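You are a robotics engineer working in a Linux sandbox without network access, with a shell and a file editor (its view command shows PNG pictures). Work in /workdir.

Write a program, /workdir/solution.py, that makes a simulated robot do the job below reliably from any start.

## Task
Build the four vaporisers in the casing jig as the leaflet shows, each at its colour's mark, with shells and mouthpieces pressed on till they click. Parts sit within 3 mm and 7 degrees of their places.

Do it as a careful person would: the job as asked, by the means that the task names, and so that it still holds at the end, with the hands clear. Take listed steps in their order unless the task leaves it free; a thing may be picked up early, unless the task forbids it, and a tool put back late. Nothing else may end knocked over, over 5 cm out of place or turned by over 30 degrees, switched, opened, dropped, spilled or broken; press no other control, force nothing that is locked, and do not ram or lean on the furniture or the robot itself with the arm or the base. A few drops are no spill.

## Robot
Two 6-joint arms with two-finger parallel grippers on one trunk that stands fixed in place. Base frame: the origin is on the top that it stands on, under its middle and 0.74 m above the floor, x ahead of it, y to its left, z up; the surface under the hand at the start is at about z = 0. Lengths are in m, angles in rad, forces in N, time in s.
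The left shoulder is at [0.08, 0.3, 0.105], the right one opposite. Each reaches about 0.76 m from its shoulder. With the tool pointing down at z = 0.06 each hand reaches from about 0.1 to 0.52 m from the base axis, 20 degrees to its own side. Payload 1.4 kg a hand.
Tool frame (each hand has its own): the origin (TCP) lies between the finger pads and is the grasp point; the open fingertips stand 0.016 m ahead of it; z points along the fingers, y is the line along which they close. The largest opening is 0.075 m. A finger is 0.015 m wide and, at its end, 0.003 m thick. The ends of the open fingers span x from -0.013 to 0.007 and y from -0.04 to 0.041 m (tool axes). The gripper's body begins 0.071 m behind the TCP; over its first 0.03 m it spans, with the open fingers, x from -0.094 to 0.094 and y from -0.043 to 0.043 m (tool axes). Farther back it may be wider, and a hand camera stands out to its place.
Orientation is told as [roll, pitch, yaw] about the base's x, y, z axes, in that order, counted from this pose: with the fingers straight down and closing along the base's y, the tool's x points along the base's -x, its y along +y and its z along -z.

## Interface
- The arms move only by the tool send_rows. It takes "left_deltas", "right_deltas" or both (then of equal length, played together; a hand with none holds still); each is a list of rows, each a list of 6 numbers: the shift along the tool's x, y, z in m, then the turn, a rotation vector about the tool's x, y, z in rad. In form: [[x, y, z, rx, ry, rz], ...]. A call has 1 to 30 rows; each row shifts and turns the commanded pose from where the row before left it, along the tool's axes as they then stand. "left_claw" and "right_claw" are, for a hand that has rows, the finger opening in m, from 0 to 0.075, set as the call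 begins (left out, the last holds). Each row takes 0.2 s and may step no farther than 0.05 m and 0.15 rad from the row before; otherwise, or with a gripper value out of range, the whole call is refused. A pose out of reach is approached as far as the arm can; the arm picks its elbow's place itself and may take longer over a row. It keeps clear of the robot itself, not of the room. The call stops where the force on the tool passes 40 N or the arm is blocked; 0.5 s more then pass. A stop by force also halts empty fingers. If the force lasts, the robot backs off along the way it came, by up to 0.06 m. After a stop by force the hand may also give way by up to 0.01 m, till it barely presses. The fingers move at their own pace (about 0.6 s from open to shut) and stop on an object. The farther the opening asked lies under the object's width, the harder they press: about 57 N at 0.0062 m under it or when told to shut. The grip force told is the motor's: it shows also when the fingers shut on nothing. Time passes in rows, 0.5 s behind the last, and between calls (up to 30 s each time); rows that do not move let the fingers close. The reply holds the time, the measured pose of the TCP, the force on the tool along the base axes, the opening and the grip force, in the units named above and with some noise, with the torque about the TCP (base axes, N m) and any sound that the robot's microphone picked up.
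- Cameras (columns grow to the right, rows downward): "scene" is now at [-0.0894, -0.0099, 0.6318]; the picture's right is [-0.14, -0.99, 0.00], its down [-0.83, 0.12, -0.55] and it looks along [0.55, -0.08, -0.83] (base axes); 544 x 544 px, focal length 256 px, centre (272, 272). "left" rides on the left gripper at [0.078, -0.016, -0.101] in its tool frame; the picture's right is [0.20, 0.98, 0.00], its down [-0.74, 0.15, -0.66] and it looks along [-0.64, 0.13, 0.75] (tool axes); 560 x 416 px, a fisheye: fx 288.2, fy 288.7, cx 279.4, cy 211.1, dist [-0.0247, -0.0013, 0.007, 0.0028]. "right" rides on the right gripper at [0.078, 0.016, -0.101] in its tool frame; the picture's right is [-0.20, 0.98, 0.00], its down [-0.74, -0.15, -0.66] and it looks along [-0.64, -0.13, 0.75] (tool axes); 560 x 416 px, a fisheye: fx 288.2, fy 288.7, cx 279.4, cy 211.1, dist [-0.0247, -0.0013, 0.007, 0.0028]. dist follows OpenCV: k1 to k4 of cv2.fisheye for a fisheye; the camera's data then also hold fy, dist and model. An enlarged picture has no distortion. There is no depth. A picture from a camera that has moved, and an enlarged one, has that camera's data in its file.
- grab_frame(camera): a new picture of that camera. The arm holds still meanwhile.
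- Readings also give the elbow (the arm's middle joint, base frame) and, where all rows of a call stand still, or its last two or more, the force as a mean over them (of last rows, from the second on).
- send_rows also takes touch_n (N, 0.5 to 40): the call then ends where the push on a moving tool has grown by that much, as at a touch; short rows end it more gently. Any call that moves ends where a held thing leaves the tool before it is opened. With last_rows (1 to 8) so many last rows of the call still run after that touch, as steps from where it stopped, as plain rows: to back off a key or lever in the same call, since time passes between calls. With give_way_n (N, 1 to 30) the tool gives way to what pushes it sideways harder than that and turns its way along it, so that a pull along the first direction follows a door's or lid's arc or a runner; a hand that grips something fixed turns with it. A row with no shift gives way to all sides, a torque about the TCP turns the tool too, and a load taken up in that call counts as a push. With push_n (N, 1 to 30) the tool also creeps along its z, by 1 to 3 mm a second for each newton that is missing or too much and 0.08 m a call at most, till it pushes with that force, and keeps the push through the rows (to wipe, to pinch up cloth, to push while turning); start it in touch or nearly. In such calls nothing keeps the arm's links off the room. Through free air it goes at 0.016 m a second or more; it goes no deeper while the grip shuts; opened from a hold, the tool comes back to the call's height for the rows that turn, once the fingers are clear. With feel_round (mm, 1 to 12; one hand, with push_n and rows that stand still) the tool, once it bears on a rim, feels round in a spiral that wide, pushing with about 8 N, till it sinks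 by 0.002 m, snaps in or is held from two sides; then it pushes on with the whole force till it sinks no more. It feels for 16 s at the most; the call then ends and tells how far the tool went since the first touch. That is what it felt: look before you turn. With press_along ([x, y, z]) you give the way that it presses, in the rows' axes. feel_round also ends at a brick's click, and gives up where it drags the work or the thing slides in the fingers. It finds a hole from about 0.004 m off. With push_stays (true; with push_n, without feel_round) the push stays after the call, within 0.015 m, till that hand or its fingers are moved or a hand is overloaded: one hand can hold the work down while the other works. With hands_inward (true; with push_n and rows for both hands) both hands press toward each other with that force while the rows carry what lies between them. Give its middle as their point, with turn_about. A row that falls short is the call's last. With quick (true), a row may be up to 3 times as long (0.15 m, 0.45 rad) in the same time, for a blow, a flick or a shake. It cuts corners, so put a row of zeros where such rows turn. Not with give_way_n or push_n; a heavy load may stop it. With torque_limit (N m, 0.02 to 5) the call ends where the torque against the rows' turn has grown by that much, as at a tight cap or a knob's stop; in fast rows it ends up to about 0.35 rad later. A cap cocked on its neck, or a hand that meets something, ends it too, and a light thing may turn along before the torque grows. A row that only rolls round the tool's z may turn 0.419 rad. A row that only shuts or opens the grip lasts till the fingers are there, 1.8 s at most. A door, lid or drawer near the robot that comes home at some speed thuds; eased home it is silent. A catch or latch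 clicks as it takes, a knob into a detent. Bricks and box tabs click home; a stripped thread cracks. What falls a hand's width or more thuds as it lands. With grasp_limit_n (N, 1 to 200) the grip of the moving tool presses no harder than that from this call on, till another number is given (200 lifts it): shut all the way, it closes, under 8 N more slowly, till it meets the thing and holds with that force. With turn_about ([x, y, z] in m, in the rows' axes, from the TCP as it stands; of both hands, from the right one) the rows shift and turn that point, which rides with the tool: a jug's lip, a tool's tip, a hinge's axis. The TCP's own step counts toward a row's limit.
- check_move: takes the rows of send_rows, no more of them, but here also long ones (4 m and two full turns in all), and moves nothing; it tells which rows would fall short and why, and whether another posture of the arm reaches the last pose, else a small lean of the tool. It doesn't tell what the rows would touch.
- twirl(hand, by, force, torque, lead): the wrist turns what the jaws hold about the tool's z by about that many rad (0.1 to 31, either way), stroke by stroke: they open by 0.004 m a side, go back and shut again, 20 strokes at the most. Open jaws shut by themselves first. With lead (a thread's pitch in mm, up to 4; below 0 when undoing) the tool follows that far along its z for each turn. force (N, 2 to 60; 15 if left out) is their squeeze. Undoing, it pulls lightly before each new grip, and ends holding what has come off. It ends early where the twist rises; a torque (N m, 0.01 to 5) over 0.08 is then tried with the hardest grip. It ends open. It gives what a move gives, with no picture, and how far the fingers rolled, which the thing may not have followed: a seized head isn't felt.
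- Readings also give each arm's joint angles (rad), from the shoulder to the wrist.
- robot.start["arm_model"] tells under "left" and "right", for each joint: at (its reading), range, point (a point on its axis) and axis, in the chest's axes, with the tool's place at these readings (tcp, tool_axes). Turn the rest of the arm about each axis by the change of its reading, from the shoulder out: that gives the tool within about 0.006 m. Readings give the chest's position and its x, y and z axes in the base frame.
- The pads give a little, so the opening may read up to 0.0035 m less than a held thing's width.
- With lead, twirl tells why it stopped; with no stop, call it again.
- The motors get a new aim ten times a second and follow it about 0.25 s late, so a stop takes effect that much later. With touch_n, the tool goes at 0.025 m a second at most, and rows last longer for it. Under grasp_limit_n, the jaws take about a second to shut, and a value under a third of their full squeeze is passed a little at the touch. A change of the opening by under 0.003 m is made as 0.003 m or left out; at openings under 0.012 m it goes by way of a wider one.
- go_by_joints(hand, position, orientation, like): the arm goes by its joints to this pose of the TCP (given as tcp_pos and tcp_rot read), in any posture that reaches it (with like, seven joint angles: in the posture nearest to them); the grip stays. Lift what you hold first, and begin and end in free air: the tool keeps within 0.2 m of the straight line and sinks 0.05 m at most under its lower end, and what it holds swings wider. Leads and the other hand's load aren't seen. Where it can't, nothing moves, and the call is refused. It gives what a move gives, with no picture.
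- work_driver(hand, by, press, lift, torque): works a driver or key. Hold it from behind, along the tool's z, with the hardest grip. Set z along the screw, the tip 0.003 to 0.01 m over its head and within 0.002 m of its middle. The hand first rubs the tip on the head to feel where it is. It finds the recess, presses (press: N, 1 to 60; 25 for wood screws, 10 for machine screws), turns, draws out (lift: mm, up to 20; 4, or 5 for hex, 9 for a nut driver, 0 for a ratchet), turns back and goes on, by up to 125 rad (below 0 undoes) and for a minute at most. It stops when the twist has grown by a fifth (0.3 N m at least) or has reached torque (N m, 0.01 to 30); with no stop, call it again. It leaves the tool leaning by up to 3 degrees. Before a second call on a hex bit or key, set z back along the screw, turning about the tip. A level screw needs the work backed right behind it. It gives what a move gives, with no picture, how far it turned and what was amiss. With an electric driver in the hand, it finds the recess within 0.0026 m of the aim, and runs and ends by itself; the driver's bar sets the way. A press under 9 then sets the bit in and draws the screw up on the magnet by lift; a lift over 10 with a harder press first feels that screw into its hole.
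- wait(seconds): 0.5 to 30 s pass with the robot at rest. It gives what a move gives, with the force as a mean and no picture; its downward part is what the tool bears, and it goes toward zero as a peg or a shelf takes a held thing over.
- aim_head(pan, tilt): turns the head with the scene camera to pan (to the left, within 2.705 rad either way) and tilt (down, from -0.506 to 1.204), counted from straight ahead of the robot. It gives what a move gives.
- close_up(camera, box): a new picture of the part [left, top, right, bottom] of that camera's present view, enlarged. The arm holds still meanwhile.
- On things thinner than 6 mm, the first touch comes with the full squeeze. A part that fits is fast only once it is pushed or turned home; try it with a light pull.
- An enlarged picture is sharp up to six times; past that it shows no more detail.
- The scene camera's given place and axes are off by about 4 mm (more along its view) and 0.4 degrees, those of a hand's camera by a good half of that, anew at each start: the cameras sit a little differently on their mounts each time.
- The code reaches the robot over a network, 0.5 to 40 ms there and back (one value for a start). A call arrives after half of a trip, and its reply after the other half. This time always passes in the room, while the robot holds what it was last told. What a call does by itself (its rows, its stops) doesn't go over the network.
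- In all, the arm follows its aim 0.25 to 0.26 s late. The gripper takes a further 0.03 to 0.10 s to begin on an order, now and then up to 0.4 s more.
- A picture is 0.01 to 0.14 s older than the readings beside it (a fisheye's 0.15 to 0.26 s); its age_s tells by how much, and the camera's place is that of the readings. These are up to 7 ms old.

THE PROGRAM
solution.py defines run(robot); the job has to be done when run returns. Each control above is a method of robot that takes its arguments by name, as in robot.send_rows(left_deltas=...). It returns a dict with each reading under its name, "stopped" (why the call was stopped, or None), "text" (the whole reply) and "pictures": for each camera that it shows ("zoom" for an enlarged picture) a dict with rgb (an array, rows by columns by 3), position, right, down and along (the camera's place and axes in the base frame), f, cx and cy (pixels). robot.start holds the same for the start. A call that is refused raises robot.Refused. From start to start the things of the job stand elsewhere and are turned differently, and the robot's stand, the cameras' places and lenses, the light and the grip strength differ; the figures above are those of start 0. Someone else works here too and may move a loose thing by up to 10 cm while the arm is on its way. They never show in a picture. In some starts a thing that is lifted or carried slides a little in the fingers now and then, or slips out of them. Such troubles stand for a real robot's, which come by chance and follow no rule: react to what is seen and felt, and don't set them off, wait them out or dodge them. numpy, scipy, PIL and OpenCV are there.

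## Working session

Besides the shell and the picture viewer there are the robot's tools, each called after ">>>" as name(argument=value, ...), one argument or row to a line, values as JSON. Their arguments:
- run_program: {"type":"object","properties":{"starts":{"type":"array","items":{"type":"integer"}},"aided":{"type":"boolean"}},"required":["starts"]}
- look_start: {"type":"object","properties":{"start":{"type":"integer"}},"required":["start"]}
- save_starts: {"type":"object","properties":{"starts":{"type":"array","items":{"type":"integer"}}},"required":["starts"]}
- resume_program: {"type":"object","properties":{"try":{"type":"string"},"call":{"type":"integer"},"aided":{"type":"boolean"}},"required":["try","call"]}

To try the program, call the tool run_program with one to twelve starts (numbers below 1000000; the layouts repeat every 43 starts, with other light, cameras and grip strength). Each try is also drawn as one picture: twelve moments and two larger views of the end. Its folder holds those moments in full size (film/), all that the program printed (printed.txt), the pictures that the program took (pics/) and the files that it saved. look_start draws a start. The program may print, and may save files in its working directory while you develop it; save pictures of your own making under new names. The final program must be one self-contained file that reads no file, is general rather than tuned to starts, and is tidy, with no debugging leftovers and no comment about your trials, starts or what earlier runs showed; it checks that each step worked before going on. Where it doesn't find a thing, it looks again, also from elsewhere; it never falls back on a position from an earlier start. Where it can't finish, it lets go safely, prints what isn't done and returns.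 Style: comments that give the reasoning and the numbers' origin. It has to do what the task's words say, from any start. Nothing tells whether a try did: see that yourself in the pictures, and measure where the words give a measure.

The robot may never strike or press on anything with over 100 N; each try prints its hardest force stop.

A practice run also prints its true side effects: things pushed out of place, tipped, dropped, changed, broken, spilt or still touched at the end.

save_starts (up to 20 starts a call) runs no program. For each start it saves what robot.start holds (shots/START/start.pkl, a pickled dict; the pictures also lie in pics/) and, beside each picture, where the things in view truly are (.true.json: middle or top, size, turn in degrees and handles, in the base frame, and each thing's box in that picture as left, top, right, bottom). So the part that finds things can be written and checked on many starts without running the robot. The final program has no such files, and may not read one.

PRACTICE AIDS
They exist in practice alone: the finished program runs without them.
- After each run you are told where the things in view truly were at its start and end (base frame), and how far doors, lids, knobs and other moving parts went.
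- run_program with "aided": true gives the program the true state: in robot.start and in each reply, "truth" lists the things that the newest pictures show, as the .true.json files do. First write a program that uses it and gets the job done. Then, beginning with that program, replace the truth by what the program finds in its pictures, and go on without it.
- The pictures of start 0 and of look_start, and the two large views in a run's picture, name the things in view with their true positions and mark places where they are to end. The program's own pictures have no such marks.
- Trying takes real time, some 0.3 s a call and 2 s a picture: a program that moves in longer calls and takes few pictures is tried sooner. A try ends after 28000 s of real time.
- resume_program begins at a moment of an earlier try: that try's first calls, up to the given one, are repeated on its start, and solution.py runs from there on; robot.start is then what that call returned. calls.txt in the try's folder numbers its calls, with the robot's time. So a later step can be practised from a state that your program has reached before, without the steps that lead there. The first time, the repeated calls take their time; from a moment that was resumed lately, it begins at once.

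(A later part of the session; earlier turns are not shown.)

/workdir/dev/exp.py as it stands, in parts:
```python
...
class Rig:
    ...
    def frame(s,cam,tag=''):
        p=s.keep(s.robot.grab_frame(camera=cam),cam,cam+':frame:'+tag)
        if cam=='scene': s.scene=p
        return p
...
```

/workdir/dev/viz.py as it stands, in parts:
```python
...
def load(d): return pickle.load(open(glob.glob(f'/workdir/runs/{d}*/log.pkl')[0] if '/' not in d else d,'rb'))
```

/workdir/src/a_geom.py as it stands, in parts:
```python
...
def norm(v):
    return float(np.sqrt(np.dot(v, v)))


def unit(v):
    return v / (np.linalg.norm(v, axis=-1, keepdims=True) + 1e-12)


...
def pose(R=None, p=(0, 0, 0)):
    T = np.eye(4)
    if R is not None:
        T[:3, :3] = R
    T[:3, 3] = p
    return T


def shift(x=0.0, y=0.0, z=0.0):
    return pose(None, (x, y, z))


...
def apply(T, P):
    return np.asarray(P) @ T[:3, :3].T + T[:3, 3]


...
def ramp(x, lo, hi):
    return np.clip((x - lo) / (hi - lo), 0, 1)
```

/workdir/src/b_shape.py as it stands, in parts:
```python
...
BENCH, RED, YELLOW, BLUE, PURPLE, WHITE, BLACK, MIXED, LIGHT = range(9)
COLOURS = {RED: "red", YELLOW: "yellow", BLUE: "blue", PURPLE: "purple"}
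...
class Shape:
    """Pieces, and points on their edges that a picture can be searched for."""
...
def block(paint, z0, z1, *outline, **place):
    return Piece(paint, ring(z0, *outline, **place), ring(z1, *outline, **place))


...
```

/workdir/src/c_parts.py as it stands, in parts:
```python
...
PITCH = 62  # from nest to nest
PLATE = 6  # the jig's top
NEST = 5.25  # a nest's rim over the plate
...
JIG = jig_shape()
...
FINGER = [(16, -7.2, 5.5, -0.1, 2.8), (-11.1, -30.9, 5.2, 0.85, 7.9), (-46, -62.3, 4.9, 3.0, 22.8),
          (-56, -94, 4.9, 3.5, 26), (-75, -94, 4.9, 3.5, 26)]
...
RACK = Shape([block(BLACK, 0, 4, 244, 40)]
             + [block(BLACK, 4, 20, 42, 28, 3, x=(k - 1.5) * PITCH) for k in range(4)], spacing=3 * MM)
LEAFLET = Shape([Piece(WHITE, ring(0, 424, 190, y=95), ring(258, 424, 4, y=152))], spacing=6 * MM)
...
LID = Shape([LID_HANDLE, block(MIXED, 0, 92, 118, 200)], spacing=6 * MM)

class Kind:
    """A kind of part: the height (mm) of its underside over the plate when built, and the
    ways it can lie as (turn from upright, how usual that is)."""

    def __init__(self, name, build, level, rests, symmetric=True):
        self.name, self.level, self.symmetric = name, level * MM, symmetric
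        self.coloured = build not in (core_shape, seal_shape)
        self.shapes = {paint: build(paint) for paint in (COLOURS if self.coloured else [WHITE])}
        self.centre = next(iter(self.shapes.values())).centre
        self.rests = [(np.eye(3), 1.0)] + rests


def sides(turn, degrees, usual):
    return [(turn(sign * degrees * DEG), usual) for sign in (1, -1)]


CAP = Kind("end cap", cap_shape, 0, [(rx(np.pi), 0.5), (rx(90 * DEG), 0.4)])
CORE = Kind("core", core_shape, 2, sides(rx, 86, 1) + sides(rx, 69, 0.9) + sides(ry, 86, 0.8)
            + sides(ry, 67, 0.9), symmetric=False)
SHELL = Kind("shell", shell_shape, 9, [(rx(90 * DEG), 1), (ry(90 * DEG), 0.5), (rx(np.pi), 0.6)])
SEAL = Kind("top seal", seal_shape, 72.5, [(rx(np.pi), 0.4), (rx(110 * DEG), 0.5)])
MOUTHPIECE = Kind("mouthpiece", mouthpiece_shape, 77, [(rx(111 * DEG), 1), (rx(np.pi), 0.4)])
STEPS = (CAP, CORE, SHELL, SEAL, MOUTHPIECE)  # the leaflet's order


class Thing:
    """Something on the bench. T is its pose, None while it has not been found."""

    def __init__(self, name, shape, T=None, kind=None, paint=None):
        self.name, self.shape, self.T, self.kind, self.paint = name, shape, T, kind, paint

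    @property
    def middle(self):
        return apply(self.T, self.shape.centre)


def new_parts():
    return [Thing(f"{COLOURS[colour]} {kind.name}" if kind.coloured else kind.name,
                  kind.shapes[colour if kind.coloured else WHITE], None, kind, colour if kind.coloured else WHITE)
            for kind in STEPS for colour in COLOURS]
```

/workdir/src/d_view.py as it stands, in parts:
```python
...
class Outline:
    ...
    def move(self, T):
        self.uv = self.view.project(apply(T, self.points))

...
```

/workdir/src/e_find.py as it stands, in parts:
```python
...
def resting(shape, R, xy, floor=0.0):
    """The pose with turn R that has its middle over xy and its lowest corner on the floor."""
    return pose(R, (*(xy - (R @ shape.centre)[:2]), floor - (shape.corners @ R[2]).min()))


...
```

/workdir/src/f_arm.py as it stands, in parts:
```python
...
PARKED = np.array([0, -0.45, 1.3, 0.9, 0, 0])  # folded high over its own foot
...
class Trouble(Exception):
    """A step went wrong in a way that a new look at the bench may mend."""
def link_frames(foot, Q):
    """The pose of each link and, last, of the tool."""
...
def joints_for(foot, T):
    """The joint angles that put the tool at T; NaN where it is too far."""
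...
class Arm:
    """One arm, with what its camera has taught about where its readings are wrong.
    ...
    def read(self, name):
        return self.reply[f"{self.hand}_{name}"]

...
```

```bash
cd /workdir && cat > src/g_plan.py <<'EOF'
from f_arm import *  # DEV
from scipy.sparse.csgraph import dijkstra  # DEV
from scipy.spatial.distance import cdist  # DEV


# ---------------------------------------------------------------------------
# Planning: the robot as balls, routes between postures, and the choice of grips.
# ---------------------------------------------------------------------------
def finger_balls():
    """Balls (x, y, z, radius) that fill one finger; y counts from the opening."""
    sections, balls = np.array(FINGER[::-1], float).T, []
    for z, count in ((14.5, 4), (11, 5), (6, 5), (0, 5), (-8, 5), (-18, 5), (-30, 5), (-43, 5), (-58, 6)):
        x0, x1, y0, y1 = (np.interp(z, sections[0], column) for column in sections[1:])
        r = (y1 - y0) / 2
        balls += [(x, y0 + r, z, r) for x in np.linspace(x0 + r, x1 - r, count)]
    return np.array(balls) * MM


FINGER_BALLS = finger_balls()
# The gripper's body and motor, and the camera on its strut (y as for the right hand).
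BODY_BALLS = np.array([(x, y, -88, 22) for x in (-77, -45, -13) for y in (-28, 0, 28)]
                      + [(-44, 0, -120, 40), (20, 4, -118, 20), (52, 10, -112, 18), (84, 16, -106, 23)]) * MM
# Link, and a ball in its frame: the upper arm first, then elbow, forearm and wrist.
LINK_BALLS = [(1, (0, 0, z), 46) for z in (70, 135, 200)] + [(2, (0, 0, 0), 56), (2, (-55, 0, 20), 50)] \
    + [(2, (-60, 0, z), 46) for z in (90, 165)] + [(3, (0, 0, 0), 50), (3, (-40, 0, 70), 45), (4, (0, 0, 10), 45)]
# The head's pole leans back from its foot between the arms.
POLE_BALLS = np.array([(5 - 0.28 * z, 0, z, 40) for z in range(30, 620, 45)] + [(-100, 0, 650, 90)]) * MM
FAR = 40 * MM  # more room than this counts as free


def hand_balls(opening, side):
    """The hand's balls in the tool's frame, for one opening or a stack of them."""
    finger = FINGER_BALLS + np.asarray(opening)[..., None, None] / 2 * [0, 1, 0, 0]
    body = np.broadcast_to(BODY_BALLS * [1, -side, 1, 1], finger.shape[:-2] + BODY_BALLS.shape)
    return np.concatenate([finger, finger * [1, -1, 1, 1], body], -2)


def placed(T, balls):
    """Balls moved by stacks of poses."""
    P = balls[..., :3] @ np.swapaxes(T[..., :3, :3], -1, -2) + T[..., None, :3, 3]
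    return np.concatenate([P, np.broadcast_to(balls[..., 3:], P.shape[:-1] + (1,))], -1)


def arm_balls(arm, Q, hand):
    frames = link_frames(arm.foot, Q)
    links = [placed(frames[link], np.array([[*at, r]]) * MM) for link, at, r in LINK_BALLS]
    return np.concatenate(links + [placed(frames[-1], hand)], -2)


def foot_balls(arm):
    return placed(arm.foot, np.array([(0, 0, -75, 50), (0, 0, -40, 50), (15, 0, 0, 55)]) * MM)


def room_among(things, balls):
    """How far each ball is from the nearest thing, up to FAR."""
    flat = balls.reshape(-1, 4)
    P, r = np.ascontiguousarray(flat[:, :3]), flat[:, 3]
    room = np.full(len(P), FAR)
    if len(P) and things:
        reach = cdist([t.middle for t in things], P) - r
        for thing, distance in zip(things, reach):
            near = np.flatnonzero(distance < thing.shape.radius + FAR)
            if len(near):
                distance = thing.shape.distance(apply(inv(thing.T), P[near])) - r[near]
                room[near] = np.minimum(room[near], distance)
    return room.reshape(balls.shape[:-1])


class Space:
    """What one arm has to keep clear of while the other is parked."""

    def __init__(self, arm, other, things, floor=0.0):
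        self.arm, self.things, self.floor = arm, list(things), floor
        parked = arm_balls(other, PARKED, BODY_BALLS)
        self.robot = np.vstack([POLE_BALLS, foot_balls(other), parked])

    def rooms(self, Q, opening, load=None):
        """For each posture, the room to things and the room over the bench.

        `load` is the held shape with its pose in the tool's frame.
        """
        hand = hand_balls(opening, self.arm.side)
        if load is not None:
            points = apply(load[1], load[0].points[::len(load[0].points) // 70])
            hand = np.vstack([hand, np.c_[points, np.full(len(points), MM)]])
        balls = arm_balls(self.arm, Q, hand)
        room = room_among(self.things, balls).min(-1)
        flat, n = balls.reshape(-1, 4), len(LINK_BALLS)
        apart = (cdist(flat[:, :3], self.robot[:, :3]) - self.robot[:, 3]).min(1) - flat[:, 3]
        room = np.minimum(room, apart.reshape(balls.shape[:-1]).min(-1))
        own = np.concatenate([np.broadcast_to(foot_balls(self.arm), Q.shape[:-1] + (3, 4)), balls[..., :3, :]], -2)
        tip = balls[..., n - 3:, None, :]
        apart = np.linalg.norm(tip[..., :3] - own[..., None, :, :3], axis=-1) - tip[..., 3] - own[..., None, :, 3]
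        return np.minimum(room, apart.min((-1, -2))), (balls[..., n - 7:, 2] - balls[..., n - 7:, 3]).min(-1) - self.floor

    def room(self, Q, opening, load=None):
        return np.minimum(*self.rooms(Q, opening, load))

    REACH = np.array([0.4, 0.45, 0.35, 0.26, 0.24, 0.13])  # about how far a radian moves the hand

    def route(self, start, goal, opening, load, rng):
        """Postures, one per row, from start to goal; the rows are short where room is scarce."""
        ends = np.array([start, goal])
        end_room = np.maximum(self.room(ends, opening, load), MM)
        raised = joints_for(self.arm.foot, np.array([shift(z=z) @ T for T in link_frames(self.arm.foot, ends)[-1]
                                                     for z in (0.02, 0.045, 0.08, 0.13)]))
        edges = {}

        def edge(a, b):
            key = a.tobytes() + b.tobytes()
            if key not in edges:
                Q = np.linspace(a, b, 2 + int(norm((b - a) * self.REACH) / (12 * MM)))
                edges[key] = Q, self.room(Q, opening, load)
            return edges[key]

        # Corners are cut and the arm trails by some mm, so 25 mm is asked for, less near the ends.
        for care, count in ((1, 30), (1, 70), (0.6, 70), (0.3, 120)):
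            share = rng.choice([0, 1, *rng.random(3)], (4 * count, 1))
            picks = start + share * (goal - start) + [0, -0.2, -0.15, 0, 0, 0] \
                + rng.normal(size=(4 * count, 6)) * 0.3 * rng.random((4 * count, 1)) ** 0.5 * count / 50
            picks = np.vstack([raised, picks, PARKED])
            picks = picks[np.isfinite(self.arm.strain(picks))]
            nodes = np.vstack([ends, picks[self.room(picks, opening, load) > 0.7 * care * end_room.min()][:count]])
            length = cdist(nodes * self.REACH, nodes * self.REACH) + 0.04
            for _ in range(3 * count):
                total, before = dijkstra(length, indices=1, return_predecessors=True)
                if np.isinf(total[0]):
                    break
                stops = [0]
                while stops[-1] != 1:
                    stops.append(before[stops[-1]])
                for i, j in zip(stops, stops[1:]):
                    Q, room = edge(nodes[i], nodes[j])
                    away = cdist(Q * self.REACH, ends * self.REACH)
                    need = care * np.minimum((0.7 * end_room + 0.25 * away).min(1), 25 * MM)
                    if ((room < need) & (away.min(1) > 8 * MM)).any():
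                        length[i, j] = length[j, i] = np.inf
                        break
                else:
                    legs = [edge(nodes[i], nodes[j]) for i, j in zip(stops, stops[1:])]
                    return self.timed(np.vstack([leg[0] for leg in legs]), np.concatenate([leg[1] for leg in legs]))
        raise Trouble(f"no free way for the {self.arm.hand} arm")

    def timed(self, Q, room):
        """A densely sampled way as rows, each within the interface's limits."""
        T = link_frames(self.arm.foot, Q)[-1]
        turn = Rotation.from_matrix(np.swapaxes(T[:-1, :3, :3], 1, 2) @ T[1:, :3, :3]).magnitude()
        rows = np.max([np.linalg.norm(np.diff(T[:, :3, 3], axis=0), axis=1) / 0.046, turn / 0.14,
                       np.linalg.norm(np.diff(Q, axis=0) * self.REACH, axis=1)
                       / np.clip(1.6 * room[1:], 14 * MM, 64 * MM)], axis=0)
        clock = np.r_[0, np.cumsum(rows + 1e-9)]
        ticks = np.linspace(0, clock[-1], int(np.ceil(clock[-1])) + 1)[1:]
        return np.array([np.interp(ticks, clock, q) for q in Q.T]).T

    def vantages(self, point, distances, rng, count=2500):
        """Free postures from which the hand's camera sees the point beyond the fingers."""
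        arm = self.arm
        sight = -unit(rng.normal(size=(count, 3)) * [1, 1, 0] * 0.5 + UP)
        right = unit(np.cross(sight, rng.normal(size=(count, 3))))
        C = np.zeros((count, 4, 4)) + np.eye(4)
        # The fingers fill the picture's lower half, so the point is kept 18 degrees above its middle.
        C[:, :3, :3] = np.stack([right, np.cross(sight, right), sight], -1) @ rx(-18 * DEG)
        C[:, :3, 3] = point - sight * rng.uniform(*distances, (count, 1))
        Q = joints_for(arm.foot, C @ inv(arm.mount))
        keep = np.flatnonzero(arm.strain(Q) < 0.3)[:200]
        Q, eye = Q[keep], C[keep, :3, 3]
        ray = point + np.linspace(0.2, 0.9, 12)[:, None, None] * (eye - point)
        foot = foot_balls(arm)
        clear = room_among(self.things, np.concatenate([ray, np.zeros(ray.shape[:2] + (1,))], -1)).min(0) > 10 * MM
        clear &= (np.linalg.norm(ray[:, :, None] - foot[:, :3], axis=-1) > foot[:, 3]).all((0, 2))
        return Q[clear & (self.room(Q, arm.opening) > 22 * MM)]


TIP = FINGER[0][0] * MM  # the fingertips, ahead of the TCP
BACK = 32 * MM  # from this far back the hand looks at a part, and so far it withdraws
LIFT = 25 * MM
SPARES = ((7 * MM, 0.0), (4 * MM, 0.25), (2.2 * MM, 0.9))  # room between finger and part, and its cost


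class Grips:
    """The ways to take a kind of part, as poses G of the tool in the part's frame.

    A hold is (axis that the fingers close along, width, heights of its middle, cost, bites),
    a bite being how far the tips pass that middle. The tool may come from any side about the axis.
    """

    def __init__(self, kind, *holds):
        found = []
        for axis, width, heights, cost, bites in holds:
            for height, bite, angle, flip in itertools.product(heights, bites, np.arange(-180, 180, 7.5) * DEG, (1, -1)):
                y = flip * np.eye(3)[axis]
                z = -rot(y * angle) @ UP
                G = pose(np.array([np.cross(y, z), y, z]).T, height * MM * UP + (bite * MM - TIP) * z)
                shallow = 0.8 * (max(bites) - bite) / max(max(bites) - min(bites), 1)
                found.append((G, width * MM, height * MM, abs(angle), cost + shallow + 0.02 * abs(height - heights[0])))
        G, width, *rest = (np.array(column) for column in zip(*found))
        # Fingers that go 1 mm too deep must still not meet a wider piece of the part.
        balls = placed(G @ shift(z=MM), hand_balls(width + 0.8 * MM, 1))
        shape = next(iter(kind.shapes.values()))
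        free = [(shape.distance(b[:, :3]) > b[:, 3]).all() for b in balls]
        self.G, self.width, self.height, self.lean, self.cost = (column[free] for column in (G, width, *rest))


@functools.lru_cache
def grips_of(kind):
    holds = {CAP: [(1, 19.7, [13.4], 0, [3.2, 1.5, 0]), (0, 33.7, [13.4], 0.5, [3.2, 1.5, 0]),
                   (1, 24, [4.5], 0.6, [2.5, 0]), (0, 38, [4.5], 1.0, [2.5, 0])],
             CORE: [(1, 18.4, [57, 63], 0, [8, 4, 1]), (0, 31.6, [57, 63], 0.4, [8, 4, 1])],
             SHELL: [(1, 24, [60, 66, 48, 36], 0, [8, 5, 2]), (0, 38, [60, 66, 48, 36], 0.4, [8, 5, 2])],
             SEAL: [(1, 9, [10.5], 0, [4, 2, 0.5]), (0, 16, [10.5], 0.4, [4, 2, 0.5])],
             MOUTHPIECE: [(1, 10.4, [25.5], 0, [5, 2.5, 0.5]), (0, 23, [24], 0.6, [4, 2, 0.5]),
                          (0, 38, [9], 0.5, [5, 2.5, 0.5]), (1, 24, [9], 0.5, [2.5, 0.5])]}
    return Grips(kind, *holds[kind])


class Move:
    """One carry: which arm takes which part with which grip, and where it is to go."""

    def __init__(self, cost, arm, part, grip, spare, target, release, final):
        grips = grips_of(part.kind)
        self.cost, self.arm, self.part, self.target, self.final = cost, arm, part, target, final
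        self.G, self.width, self.height = grips.G[grip], grips.width[grip], grips.height[grip]
        self.opening, self.release = self.width + 2 * spare, self.width + 2 * release


class Planner:
    """Chooses grips and, where one grip will not do, a place to set the part down between two."""

    def __init__(self, arms, things, part):
        self.arms, self.part, self.grips = arms, part, grips_of(part.kind)
        self.things = [t for t in things if t is not part]
        self.spaces = {arm: Space(arm, other, self.things) for arm, other in zip(arms, arms[::-1])}

    def stops(self, arm, T, index, rise):
        """Postures for grips on a part at T: at the part, withdrawn in two steps, and lifted."""
        tool = T @ self.grips.G[index]
        poses = [tool, tool @ shift(z=-BACK / 3), tool @ shift(z=-BACK), shift(z=rise / 2) @ tool, shift(z=rise) @ tool]
        return joints_for(arm.foot, np.array(poses))

    def above_bench(self, T, index):
        balls = placed(T @ self.grips.G[index], hand_balls(self.grips.width[index], 1))
        return (balls[..., 2] - balls[..., 3]).min(-1) > 1.2 * MM

    def rate(self, arm, T, index=None, rise=LIFT):
        """The cost of each grip on the part at T (inf where it cannot be had), and its spare opening."""
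        cost, spare = np.full(len(self.grips.G), np.inf), np.zeros(len(self.grips.G))
        index = np.arange(len(cost)) if index is None else index
        Q = self.stops(arm, T, index, rise)
        strain = arm.strain(Q).max(0)
        keep = np.isfinite(strain)
        keep[keep] = self.above_bench(T, index[keep])
        index, Q, strain = index[keep], Q[:, keep], strain[keep]
        for extra, price in SPARES:
            if len(index):
                room, floor = (r.min(0) for r in self.spaces[arm].rooms(Q, self.grips.width[index] + 2 * extra))
                now = np.where((room > 1.2 * MM) & (floor > MM),
                               price + strain + 2 * ramp(-room, -7 * MM, -MM) ** 2 + 0.5 * ramp(-floor, -3 * MM, -MM), np.inf)
                better = now < cost[index]
                cost[index[better]], spare[index[better]] = now[better], extra
                again = room < 7 * MM
                index, Q, strain = index[again], Q[:, again], strain[again]
        return cost, spare

    def spots(self, clear_of_jig=0.0):
        """Free places on the bench, the roomiest first, with what each costs."""
        xy = np.stack(np.meshgrid(np.arange(0.1, 0.48, 0.02), np.arange(-0.5, 0.5, 0.02)), -1).reshape(-1, 2)
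        balls = np.c_[xy, np.full(len(xy), 5 * MM), np.full(len(xy), 30 * MM)]
        room = room_among(self.things, balls)
        balls[:, 3] += clear_of_jig
        room = np.minimum(room, room_among([t for t in self.things if t.shape is JIG], balls))
        chosen = []
        for i in np.argsort(-room, kind="stable"):
            if room[i] > 0 and all(norm(xy[i] - xy[j]) > 0.055 for j in chosen):
                chosen.append(i)
        return xy[chosen], 0.6 * (1 - room[chosen] / FAR)

    def places(self, rests, clear_of_jig=0.0):
        """Poses to let the part go in, the poses that it then comes to rest in, and their costs."""
        xy, prices = self.spots(clear_of_jig)
        found = []
        for R, tilt, price in rests:
            down = resting(self.part.shape, R, np.zeros(2))
            held = resting(self.part.shape, rx(tilt) @ R, np.zeros(2))
            for (x, y), extra in zip(xy, prices):
                for yaw in np.arange(0, 360, 30) * DEG:
                    T = pose(rz(yaw), (x, y, 0))
                    found.append((T @ held, T @ down, price + extra))
        return [np.array(column) for column in zip(*found)]

    def guess(self, arm, places, cost):
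        """For many places the cost of the best grip there, with no look at the things around."""
        index = np.argsort(cost)[:np.isfinite(cost).sum()]
        total = np.full(len(places), np.inf)
        upright = np.round(places[:, 2, :3], 3)
        for way in np.unique(upright, axis=0):
            rows = np.flatnonzero((upright == way).all(1))
            usable = index[self.above_bench(places[rows[0]], index)][:40]
            if len(usable):
                tool = places[rows, None] @ self.grips.G[usable]
                Q = joints_for(arm.foot, np.array([tool, tool @ shift(z=-BACK)]))
                total[rows] = (arm.strain(Q).max(0) + cost[usable]).min(1)
        return total

    def picks(self):
        rated = {arm: self.rate(arm, self.part.T) for arm in self.arms}
        return {arm: (cost + self.grips.cost, spare) for arm, (cost, spare) in rated.items()}

    def builds(self, seat, rise):
        """(arm, seat, costs, spares) for each way round that the part may sit."""
        seats = [seat, seat @ pose(rz(np.pi))] if self.part.kind.symmetric else [seat]
        index = np.flatnonzero(self.grips.lean < self.part.kind.lean)
        rated = [(arm, T, *self.rate(arm, T, index, rise)) for arm in self.arms for T in seats]
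        return [(arm, T, cost + 0.8 * self.grips.lean ** 2, spare) for arm, T, cost, spare in rated]

    def direct(self, picks, builds):
        moves = []
        for arm, T, cost, release in builds:
            total = picks[arm][0] + cost
            i = total.argmin()
            moves.append(Move(total[i], arm, self.part, i, picks[arm][1][i], T, release[i], True))
        return min(moves, key=lambda move: move.cost)

    def by_way_of(self, picks, rests, builds=None, clear_of_jig=0.0, wish=None):
        """The best move to a free place, from which the part can be built in if `builds` are given."""
        held, down, price = self.places(rests, clear_of_jig) or (np.zeros((0, 4, 4)),) * 2 + (np.zeros(0),)
        price = price + (wish(down) if wish else 0)
        onward = {arm: np.min([cost for a, _, cost, _ in builds if a is arm], axis=0) + self.grips.cost
                  for arm in self.arms} if builds else {}
        after = np.min([self.guess(arm, down, cost) for arm, cost in onward.items()], axis=0) if builds else 0
        first = np.array([self.guess(arm, held, picks[arm][0]) for arm in self.arms])
        hoped = first.min(0) + after + price
        best = Move(np.inf, None, self.part, 0, 0, None, 0, False)
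        for tried, k in enumerate(np.argsort(hoped)[:80]):
            if hoped[k] >= best.cost - 0.1 or (tried > 12 and np.isfinite(best.cost)):
                break
            rest = min([(self.rate(arm, down[k], np.argsort(cost)[:60])[0] + cost).min()
                        for arm, cost in onward.items()], default=0)
            for arm in self.arms if np.isfinite(rest) else ():
                cost, spare = picks[arm]
                put, release = self.rate(arm, held[k], np.flatnonzero(np.isfinite(cost)))
                total = cost + put + rest + price[k]
                i = total.argmin()
                if total[i] < best.cost:
                    best = Move(total[i], arm, self.part, i, spare[i], held[k], release[i], False)
                    best.rest = down[k]
        return best

    def to_seat(self, seat, rise):
        """The first move of the best way to build the part in; its cost is inf if there is none."""
        picks = self.picks()
        if not any(np.isfinite(cost).any() for cost, _ in picks.values()):
            return Move(np.inf, None, self.part, 0, 0, None, 0, False)
        builds = self.builds(seat, rise)
        best = self.direct(picks, builds)
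        if best.cost > REGRIP + 0.7 and any(np.isfinite(b[2]).any() for b in builds):
            other = self.by_way_of(picks, self.rests(), builds)
            other.cost += REGRIP
            best = min(best, other, key=lambda move: move.cost)
        return best

    def rests(self):
        """(turn, tilt at which it is let go, cost) of the ways to set the part down."""
        kind = self.part.kind
        rests = [(np.eye(3), 0.0, 0.3 * (kind is CORE))]
        rests += [(np.eye(3), sign * tilt * DEG, tilt / 20) for tilt in kind.tips_back for sign in (1, -1)]
        return rests + [(R, 0.0, price) for R, price in kind.lies]


REGRIP = 1.5  # the cost of setting a part down and taking it again
EOF
python3 - <<'EOF'
p='/workdir/src/c_parts.py'; s=open(p).read()
a=s.index('class Kind:'); b=s.index('STEPS = ')
s=s[:a]+'''class Kind:
    """A kind of part.

    level: height (mm) of its underside over the plate when built; entry: the same when it
    just clears what it goes onto. rests: the ways it may be found, as (turn from upright,
    how usual). lies: those in which it may be laid down, as (turn, cost). tips_back: tilts
    (degrees) from which it falls upright. lean: the most that the tool may lean to build it in.
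    """

    def __init__(self, name, build, level, entry, rests, lies, tips_back=(), lean=60, symmetric=True):
        self.name, self.level, self.entry, self.symmetric = name, level * MM, entry * MM, symmetric
        self.coloured = build not in (core_shape, seal_shape)
        self.shapes = {paint: build(paint) for paint in (COLOURS if self.coloured else [WHITE])}
        self.centre = next(iter(self.shapes.values())).centre
        self.rests, self.lies = [(np.eye(3), 1.0)] + rests, lies
        self.tips_back, self.lean = tips_back, lean * DEG


def sides(turn, degrees, weight):
    return [(turn(sign * degrees * DEG), weight) for sign in (1, -1)]


CAP = Kind("end cap", cap_shape, 0, NEST, [(rx(np.pi), 0.5), (rx(90 * DEG), 0.4)],
           sides(rx, 90, 2), tips_back=(15, 30))
CORE = Kind("core", core_shape, 2, 17, sides(rx, 86, 1) + sides(rx, 69, 0.9) + sides(ry, 86, 0.8)
            + sides(ry, 67, 0.9), sides(rx, 86, 0), symmetric=False)
SHELL = Kind("shell", shell_shape, 9, 82, [(rx(90 * DEG), 1), (ry(90 * DEG), 0.5), (rx(np.pi), 0.6)],
             sides(rx, 90, 0))
SEAL = Kind("top seal", seal_shape, 72.5, 82, [(rx(np.pi), 0.4), (rx(110 * DEG), 0.5)],
            sides(rx, 110, 2), tips_back=(15, 30), lean=40)
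MOUTHPIECE = Kind("mouthpiece", mouthpiece_shape, 77, 86.5, [(rx(111 * DEG), 1), (rx(np.pi), 0.4)],
                  sides(rx, 111, 0), tips_back=(12, 24), lean=80)
'''+s[b:]
open(p,'w').write(s)
EOF
cat > src/devlog.py <<'EOF'
"""Development logging; not part of the solution."""
import os, pickle, time, re
import numpy as np, cv2
np.set_printoptions(precision=2, suppress=True, linewidth=200)
ON=False; n=0; clock=0.0; T0=time.time(); file=None; CFG={}
def begin(robot):
    global ON,file,CFG
    ON=True; file=open('dev.txt','w'); os.makedirs('fits',exist_ok=True)
    exec(open('/workdir/dev/cfg.py').read(),CFG)
def say(*a):
    if ON: print('%4.0f %4.0f'%(clock,time.time()-T0),*a,file=file,flush=True)
calls=0
def reply(arm):
    global clock
    clock=arm.reply['clock']
    for l in arm.reply['text'].split('\n'):
        if not re.match(r'(left|right)[_ ](tcp|ft|mean|gripper|grasp|joint|elbow)|clock|chest|head',l): say('   !',l[:260])
def six(d): return '(%s)mm (%s)deg'%(' '.join('%.1f'%(x*1e3) for x in d[:3]),' '.join('%.1f'%np.degrees(x) for x in d[3:]))
def fit(view,fits,tag):
    global n
    if not ON: return
    fits=fits if isinstance(fits,(list,tuple)) else [fits]
    im=np.ascontiguousarray(np.clip(view.image*125,0,255).astype('u1')[...,::-1])
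    for f in fits:
        if hasattr(f,'outline') and f.count:
            f.outline.move(f.T)
            for (u,v),m,g in zip(f.outline.uv,f.miss,f.found):
                cv2.circle(im,(int(u*16),int(v*16)),14,(255,0,255) if g>.5 and abs(m)<2 else (0,255,255),-1,cv2.LINE_AA,4)
    n+=1; cv2.putText(im,'%d %s %.0fs'%(n,tag,clock),(4,16),0,0.5,(255,255,255),1,cv2.LINE_AA)
    cv2.imwrite('fits/%03d.jpg'%n,im,[1,88])
    say('   #%d'%n,tag,' '.join('sup %.2f n %d'%(f.support,f.count) for f in fits))
def keep(name,obj):
    if ON: pickle.dump(obj,open(name+'.pkl','wb'))
EOF
cat > dev/plantest.py <<'EOF'
import sys; sys.path.insert(0,'/workdir/src')
from g_plan import *
import pickle,time
np.set_printoptions(precision=2,suppress=True,linewidth=200)
class R: start=pickle.load(open('/workdir/shots/0/start.pkl','rb'))
arms=[Arm(R,h) for h in ('left','right')]
def fixtures(J,rack):
    return [Thing('jig',JIG,J),Thing('rack',RACK,rack),Thing('leaflet',LEAFLET,J@shift(0,0.212)),Thing('lid',LID,J@shift(-.42,.045)),
     Thing('wall',Shape([block(MIXED,0,900,100,1400)],spacing=1),J@shift(0.57,0)),Thing('wall',Shape([block(MIXED,0,900,1800,100)],spacing=1),J@shift(0,0.46)),
     Thing('pole',Shape([block(MIXED,0,45,110,110,54)],spacing=1),shift(0.005))]
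for k in STEPS: t=time.time(); print(k.name,len(grips_of(k).G),round(time.time()-t,2),end='; ')
print()
for s in [int(a) for a in sys.argv[1:]]:
    lay=pickle.load(open(f'/tmp/lay{s}.pkl','rb')); J=lay['J']; parts=new_parts()
    for p,T in zip(parts,lay['parts']): p.T=T
    fx=fixtures(J,lay['rack']); print('start',s,J[:2,3]); t=time.time()
    for kind in STEPS:
        out=[]
        for n,p in enumerate([p for p in parts if p.kind is kind]):
            seat=J@shift((n-1.5)*PITCH*MM,0,PLATE*MM+kind.level)
            txt=''
            for _ in range(3):
                if p.T is None: txt='none'; break
                m=Planner(arms,fx+[q for q in parts if q.T is not None],p).to_seat(seat,kind.entry-kind.level+14*MM)
                if np.isinf(m.cost): txt+=' FAIL%s t%.0f'%(p.middle[:2],np.arccos(p.T[2,2])/DEG); break
                txt+='%s%.1f w%.0f a%.0f'%(m.arm.hand[0],m.cost,m.width/MM,np.arccos(-m.G[2,2])/DEG)
                if m.final: break
                txt+='>t%.0f>'%(np.arccos(np.clip(m.target[2,2],-1,1))/DEG); p.T=m.rest
            p.T=seat; out.append(txt)
        print('  ',kind.name[:5],' | '.join(out))
    print('   time %.0f'%(time.time()-t))
EOF
export OMP_NUM_THREADS=1 OPENBLAS_NUM_THREADS=1; python3 dev/plantest.py 0 1 2 > /tmp/a.txt 2>&1 & python3 dev/plantest.py 6 10 11; wait; cat /tmp/a.txt
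```

```text
end cap 460 0.12; core 1152 0.16; shell 2304 0.33; top seal 256 0.07; mouthpiece 674 0.15; 
start 6 [0.25 0.04]
   end c l0.8 w34 a0 | r0.5 w20 a8 | l1.0 w20 a30 | r0.3 w20 a0
   core l0.0 w18 a0 | r2.1 w32 a52 | r0.3 w18 a0 | r2.6 w32 a60>t0>r0.0 w18 a8
   shell l3.4 w38 a105>t90>r0.9 w38 a45 | l2.8 w38 a90>t90>r0.9 w38 a45 |  FAIL[0.31 0.11] t90 |  FAIL[0.43 0.3 ] t90
   top s  FAIL[ 0.12 -0.14] t1 |  FAIL[ 0.3  -0.19] t1 |  FAIL[ 0.46 -0.26] t1 |  FAIL[-0.   -0.19] t1
   mouth  FAIL[ 0.37 -0.15] t111 | r0.1 w10 a23 |  FAIL[ 0.3  -0.13] t113 | r2.2 w38 a75
   time 56
start 10 [0.3  0.04]
   end c r0.6 w20 a15 | r0.5 w20 a8 | l1.1 w34 a8 | l0.5 w20 a8
   core l0.0 w18 a8 | l0.4 w32 a8 | l0.0 w18 a8 | l3.9 w32 a75>t86>l1.5 w32 a45
   shell l3.3 w38 a90>t90>r1.1 w38 a45 | l1.5 w38 a52 | l1.6 w38 a45 | l1.2 w38 a45
   top s  FAIL[0.2  0.02] t1 |  FAIL[ 0.16 -0.03] t1 |  FAIL[ 0.43 -0.15] t1 |  FAIL[0.23 0.1 ] t1
   mouth  FAIL[ 0.35 -0.14] t112 |  FAIL[ 0.48 -0.16] t112 |  FAIL[ 0.35 -0.04] t109 | r0.1 w10 a15
   time 44
start 11 [ 0.25 -0.01]
   end c l0.3 w20 a0 | r0.6 w20 a15 | l1.1 w34 a15 | r0.3 w20 a0
   core l0.1 w18 a15 | r0.5 w32 a8 | r0.0 w18 a8 | l0.1 w18 a15
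   shell r1.0 w38 a45 | r1.5 w38 a52 | r1.5 w38 a52 | l4.5 w38 a98>t90>l1.1 w38 a52
   top s  FAIL[ 0.13 -0.  ] t1 |  FAIL[ 0.11 -0.05] t1 |  FAIL[0.09 0.06] t1 |  FAIL[ 0.28 -0.41] t1
   mouth  FAIL[ 0.43 -0.23] t112 |  FAIL[ 0.32 -0.21] t113 |  FAIL[ 0.25 -0.25] t113 | r1.6 w38 a68
   time 43
end cap 460 0.11; core 1152 0.15; shell 2304 0.22; top seal 256 0.04; mouthpiece 674 0.1; 
start 0 [ 0.25 -0.06]
   end c l0.7 w20 a8 | l0.3 w20 a0 | r0.3 w20 a0 | none
   core l2.3 w18 a68>t0>l0.0 w18 a8 | r0.0 w18 a8 | r0.1 w18 a15 | r0.6 w18 a15
   shell l2.0 w38 a52 | r0.1 w24 a23 | r1.3 w38 a45 | l3.0 w38 a90>t90>l1.1 w38 a45
   top s  FAIL[0.14 0.04] t1 |  FAIL[ 0.44 -0.06] t1 |  FAIL[ 0.16 -0.16] t1 |  FAIL[ 0.16 -0.26] t1
   mouth r2.6 w38 a75 |  FAIL[ 0.33 -0.29] t111 | r2.3 w38 a75 | r1.8 w38 a68
   time 45
start 1 [ 0.31 -0.01]
   end c l0.3 w20 a0 | l0.3 w20 a0 |  FAIL[0.16 0.29] t0 | none
   core  FAIL[0.39 0.04] t67 | l0.0 w18 a8 | r0.3 w18 a38 | r0.1 w18 a15
   shell r1.2 w38 a45 |  FAIL[0.4  0.28] t90 | l0.1 w24 a23 | l1.2 w38 a45
   top s  FAIL[ 0.19 -0.06] t1 |  FAIL[ 0.2  -0.31] t1 |  FAIL[ 0.13 -0.07] t1 |  FAIL[ 0.18 -0.21] t1
   mouth  FAIL[ 0.48 -0.13] t113 |  FAIL[ 0.41 -0.36] t111 |  FAIL[ 0.41 -0.2 ] t111 |  FAIL[ 0.36 -0.17] t113
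   time 31
start 2 [0.31 0.04]
   end c l0.3 w20 a0 | l0.3 w20 a0 | l0.4 w20 a0 | r0.3 w20 a0
   core none | r0.1 w18 a15 | l0.0 w18 a8 | l0.1 w18 a15
   shell l0.5 w24 a23 |  FAIL[0.19 0.25] t90 | l1.8 w38 a45 |  FAIL[0.35 0.36] t90
   top s  FAIL[0.36 0.06] t1 |  FAIL[ 0.41 -0.34] t1 |  FAIL[ 0.12 -0.01] t1 |  FAIL[ 0.15 -0.27] t1
   mouth  FAIL[ 0.42 -0.15] t112 | r3.0 w38 a68 | l2.3 w38 a75 | r1.9 w38 a75
   time 34
```

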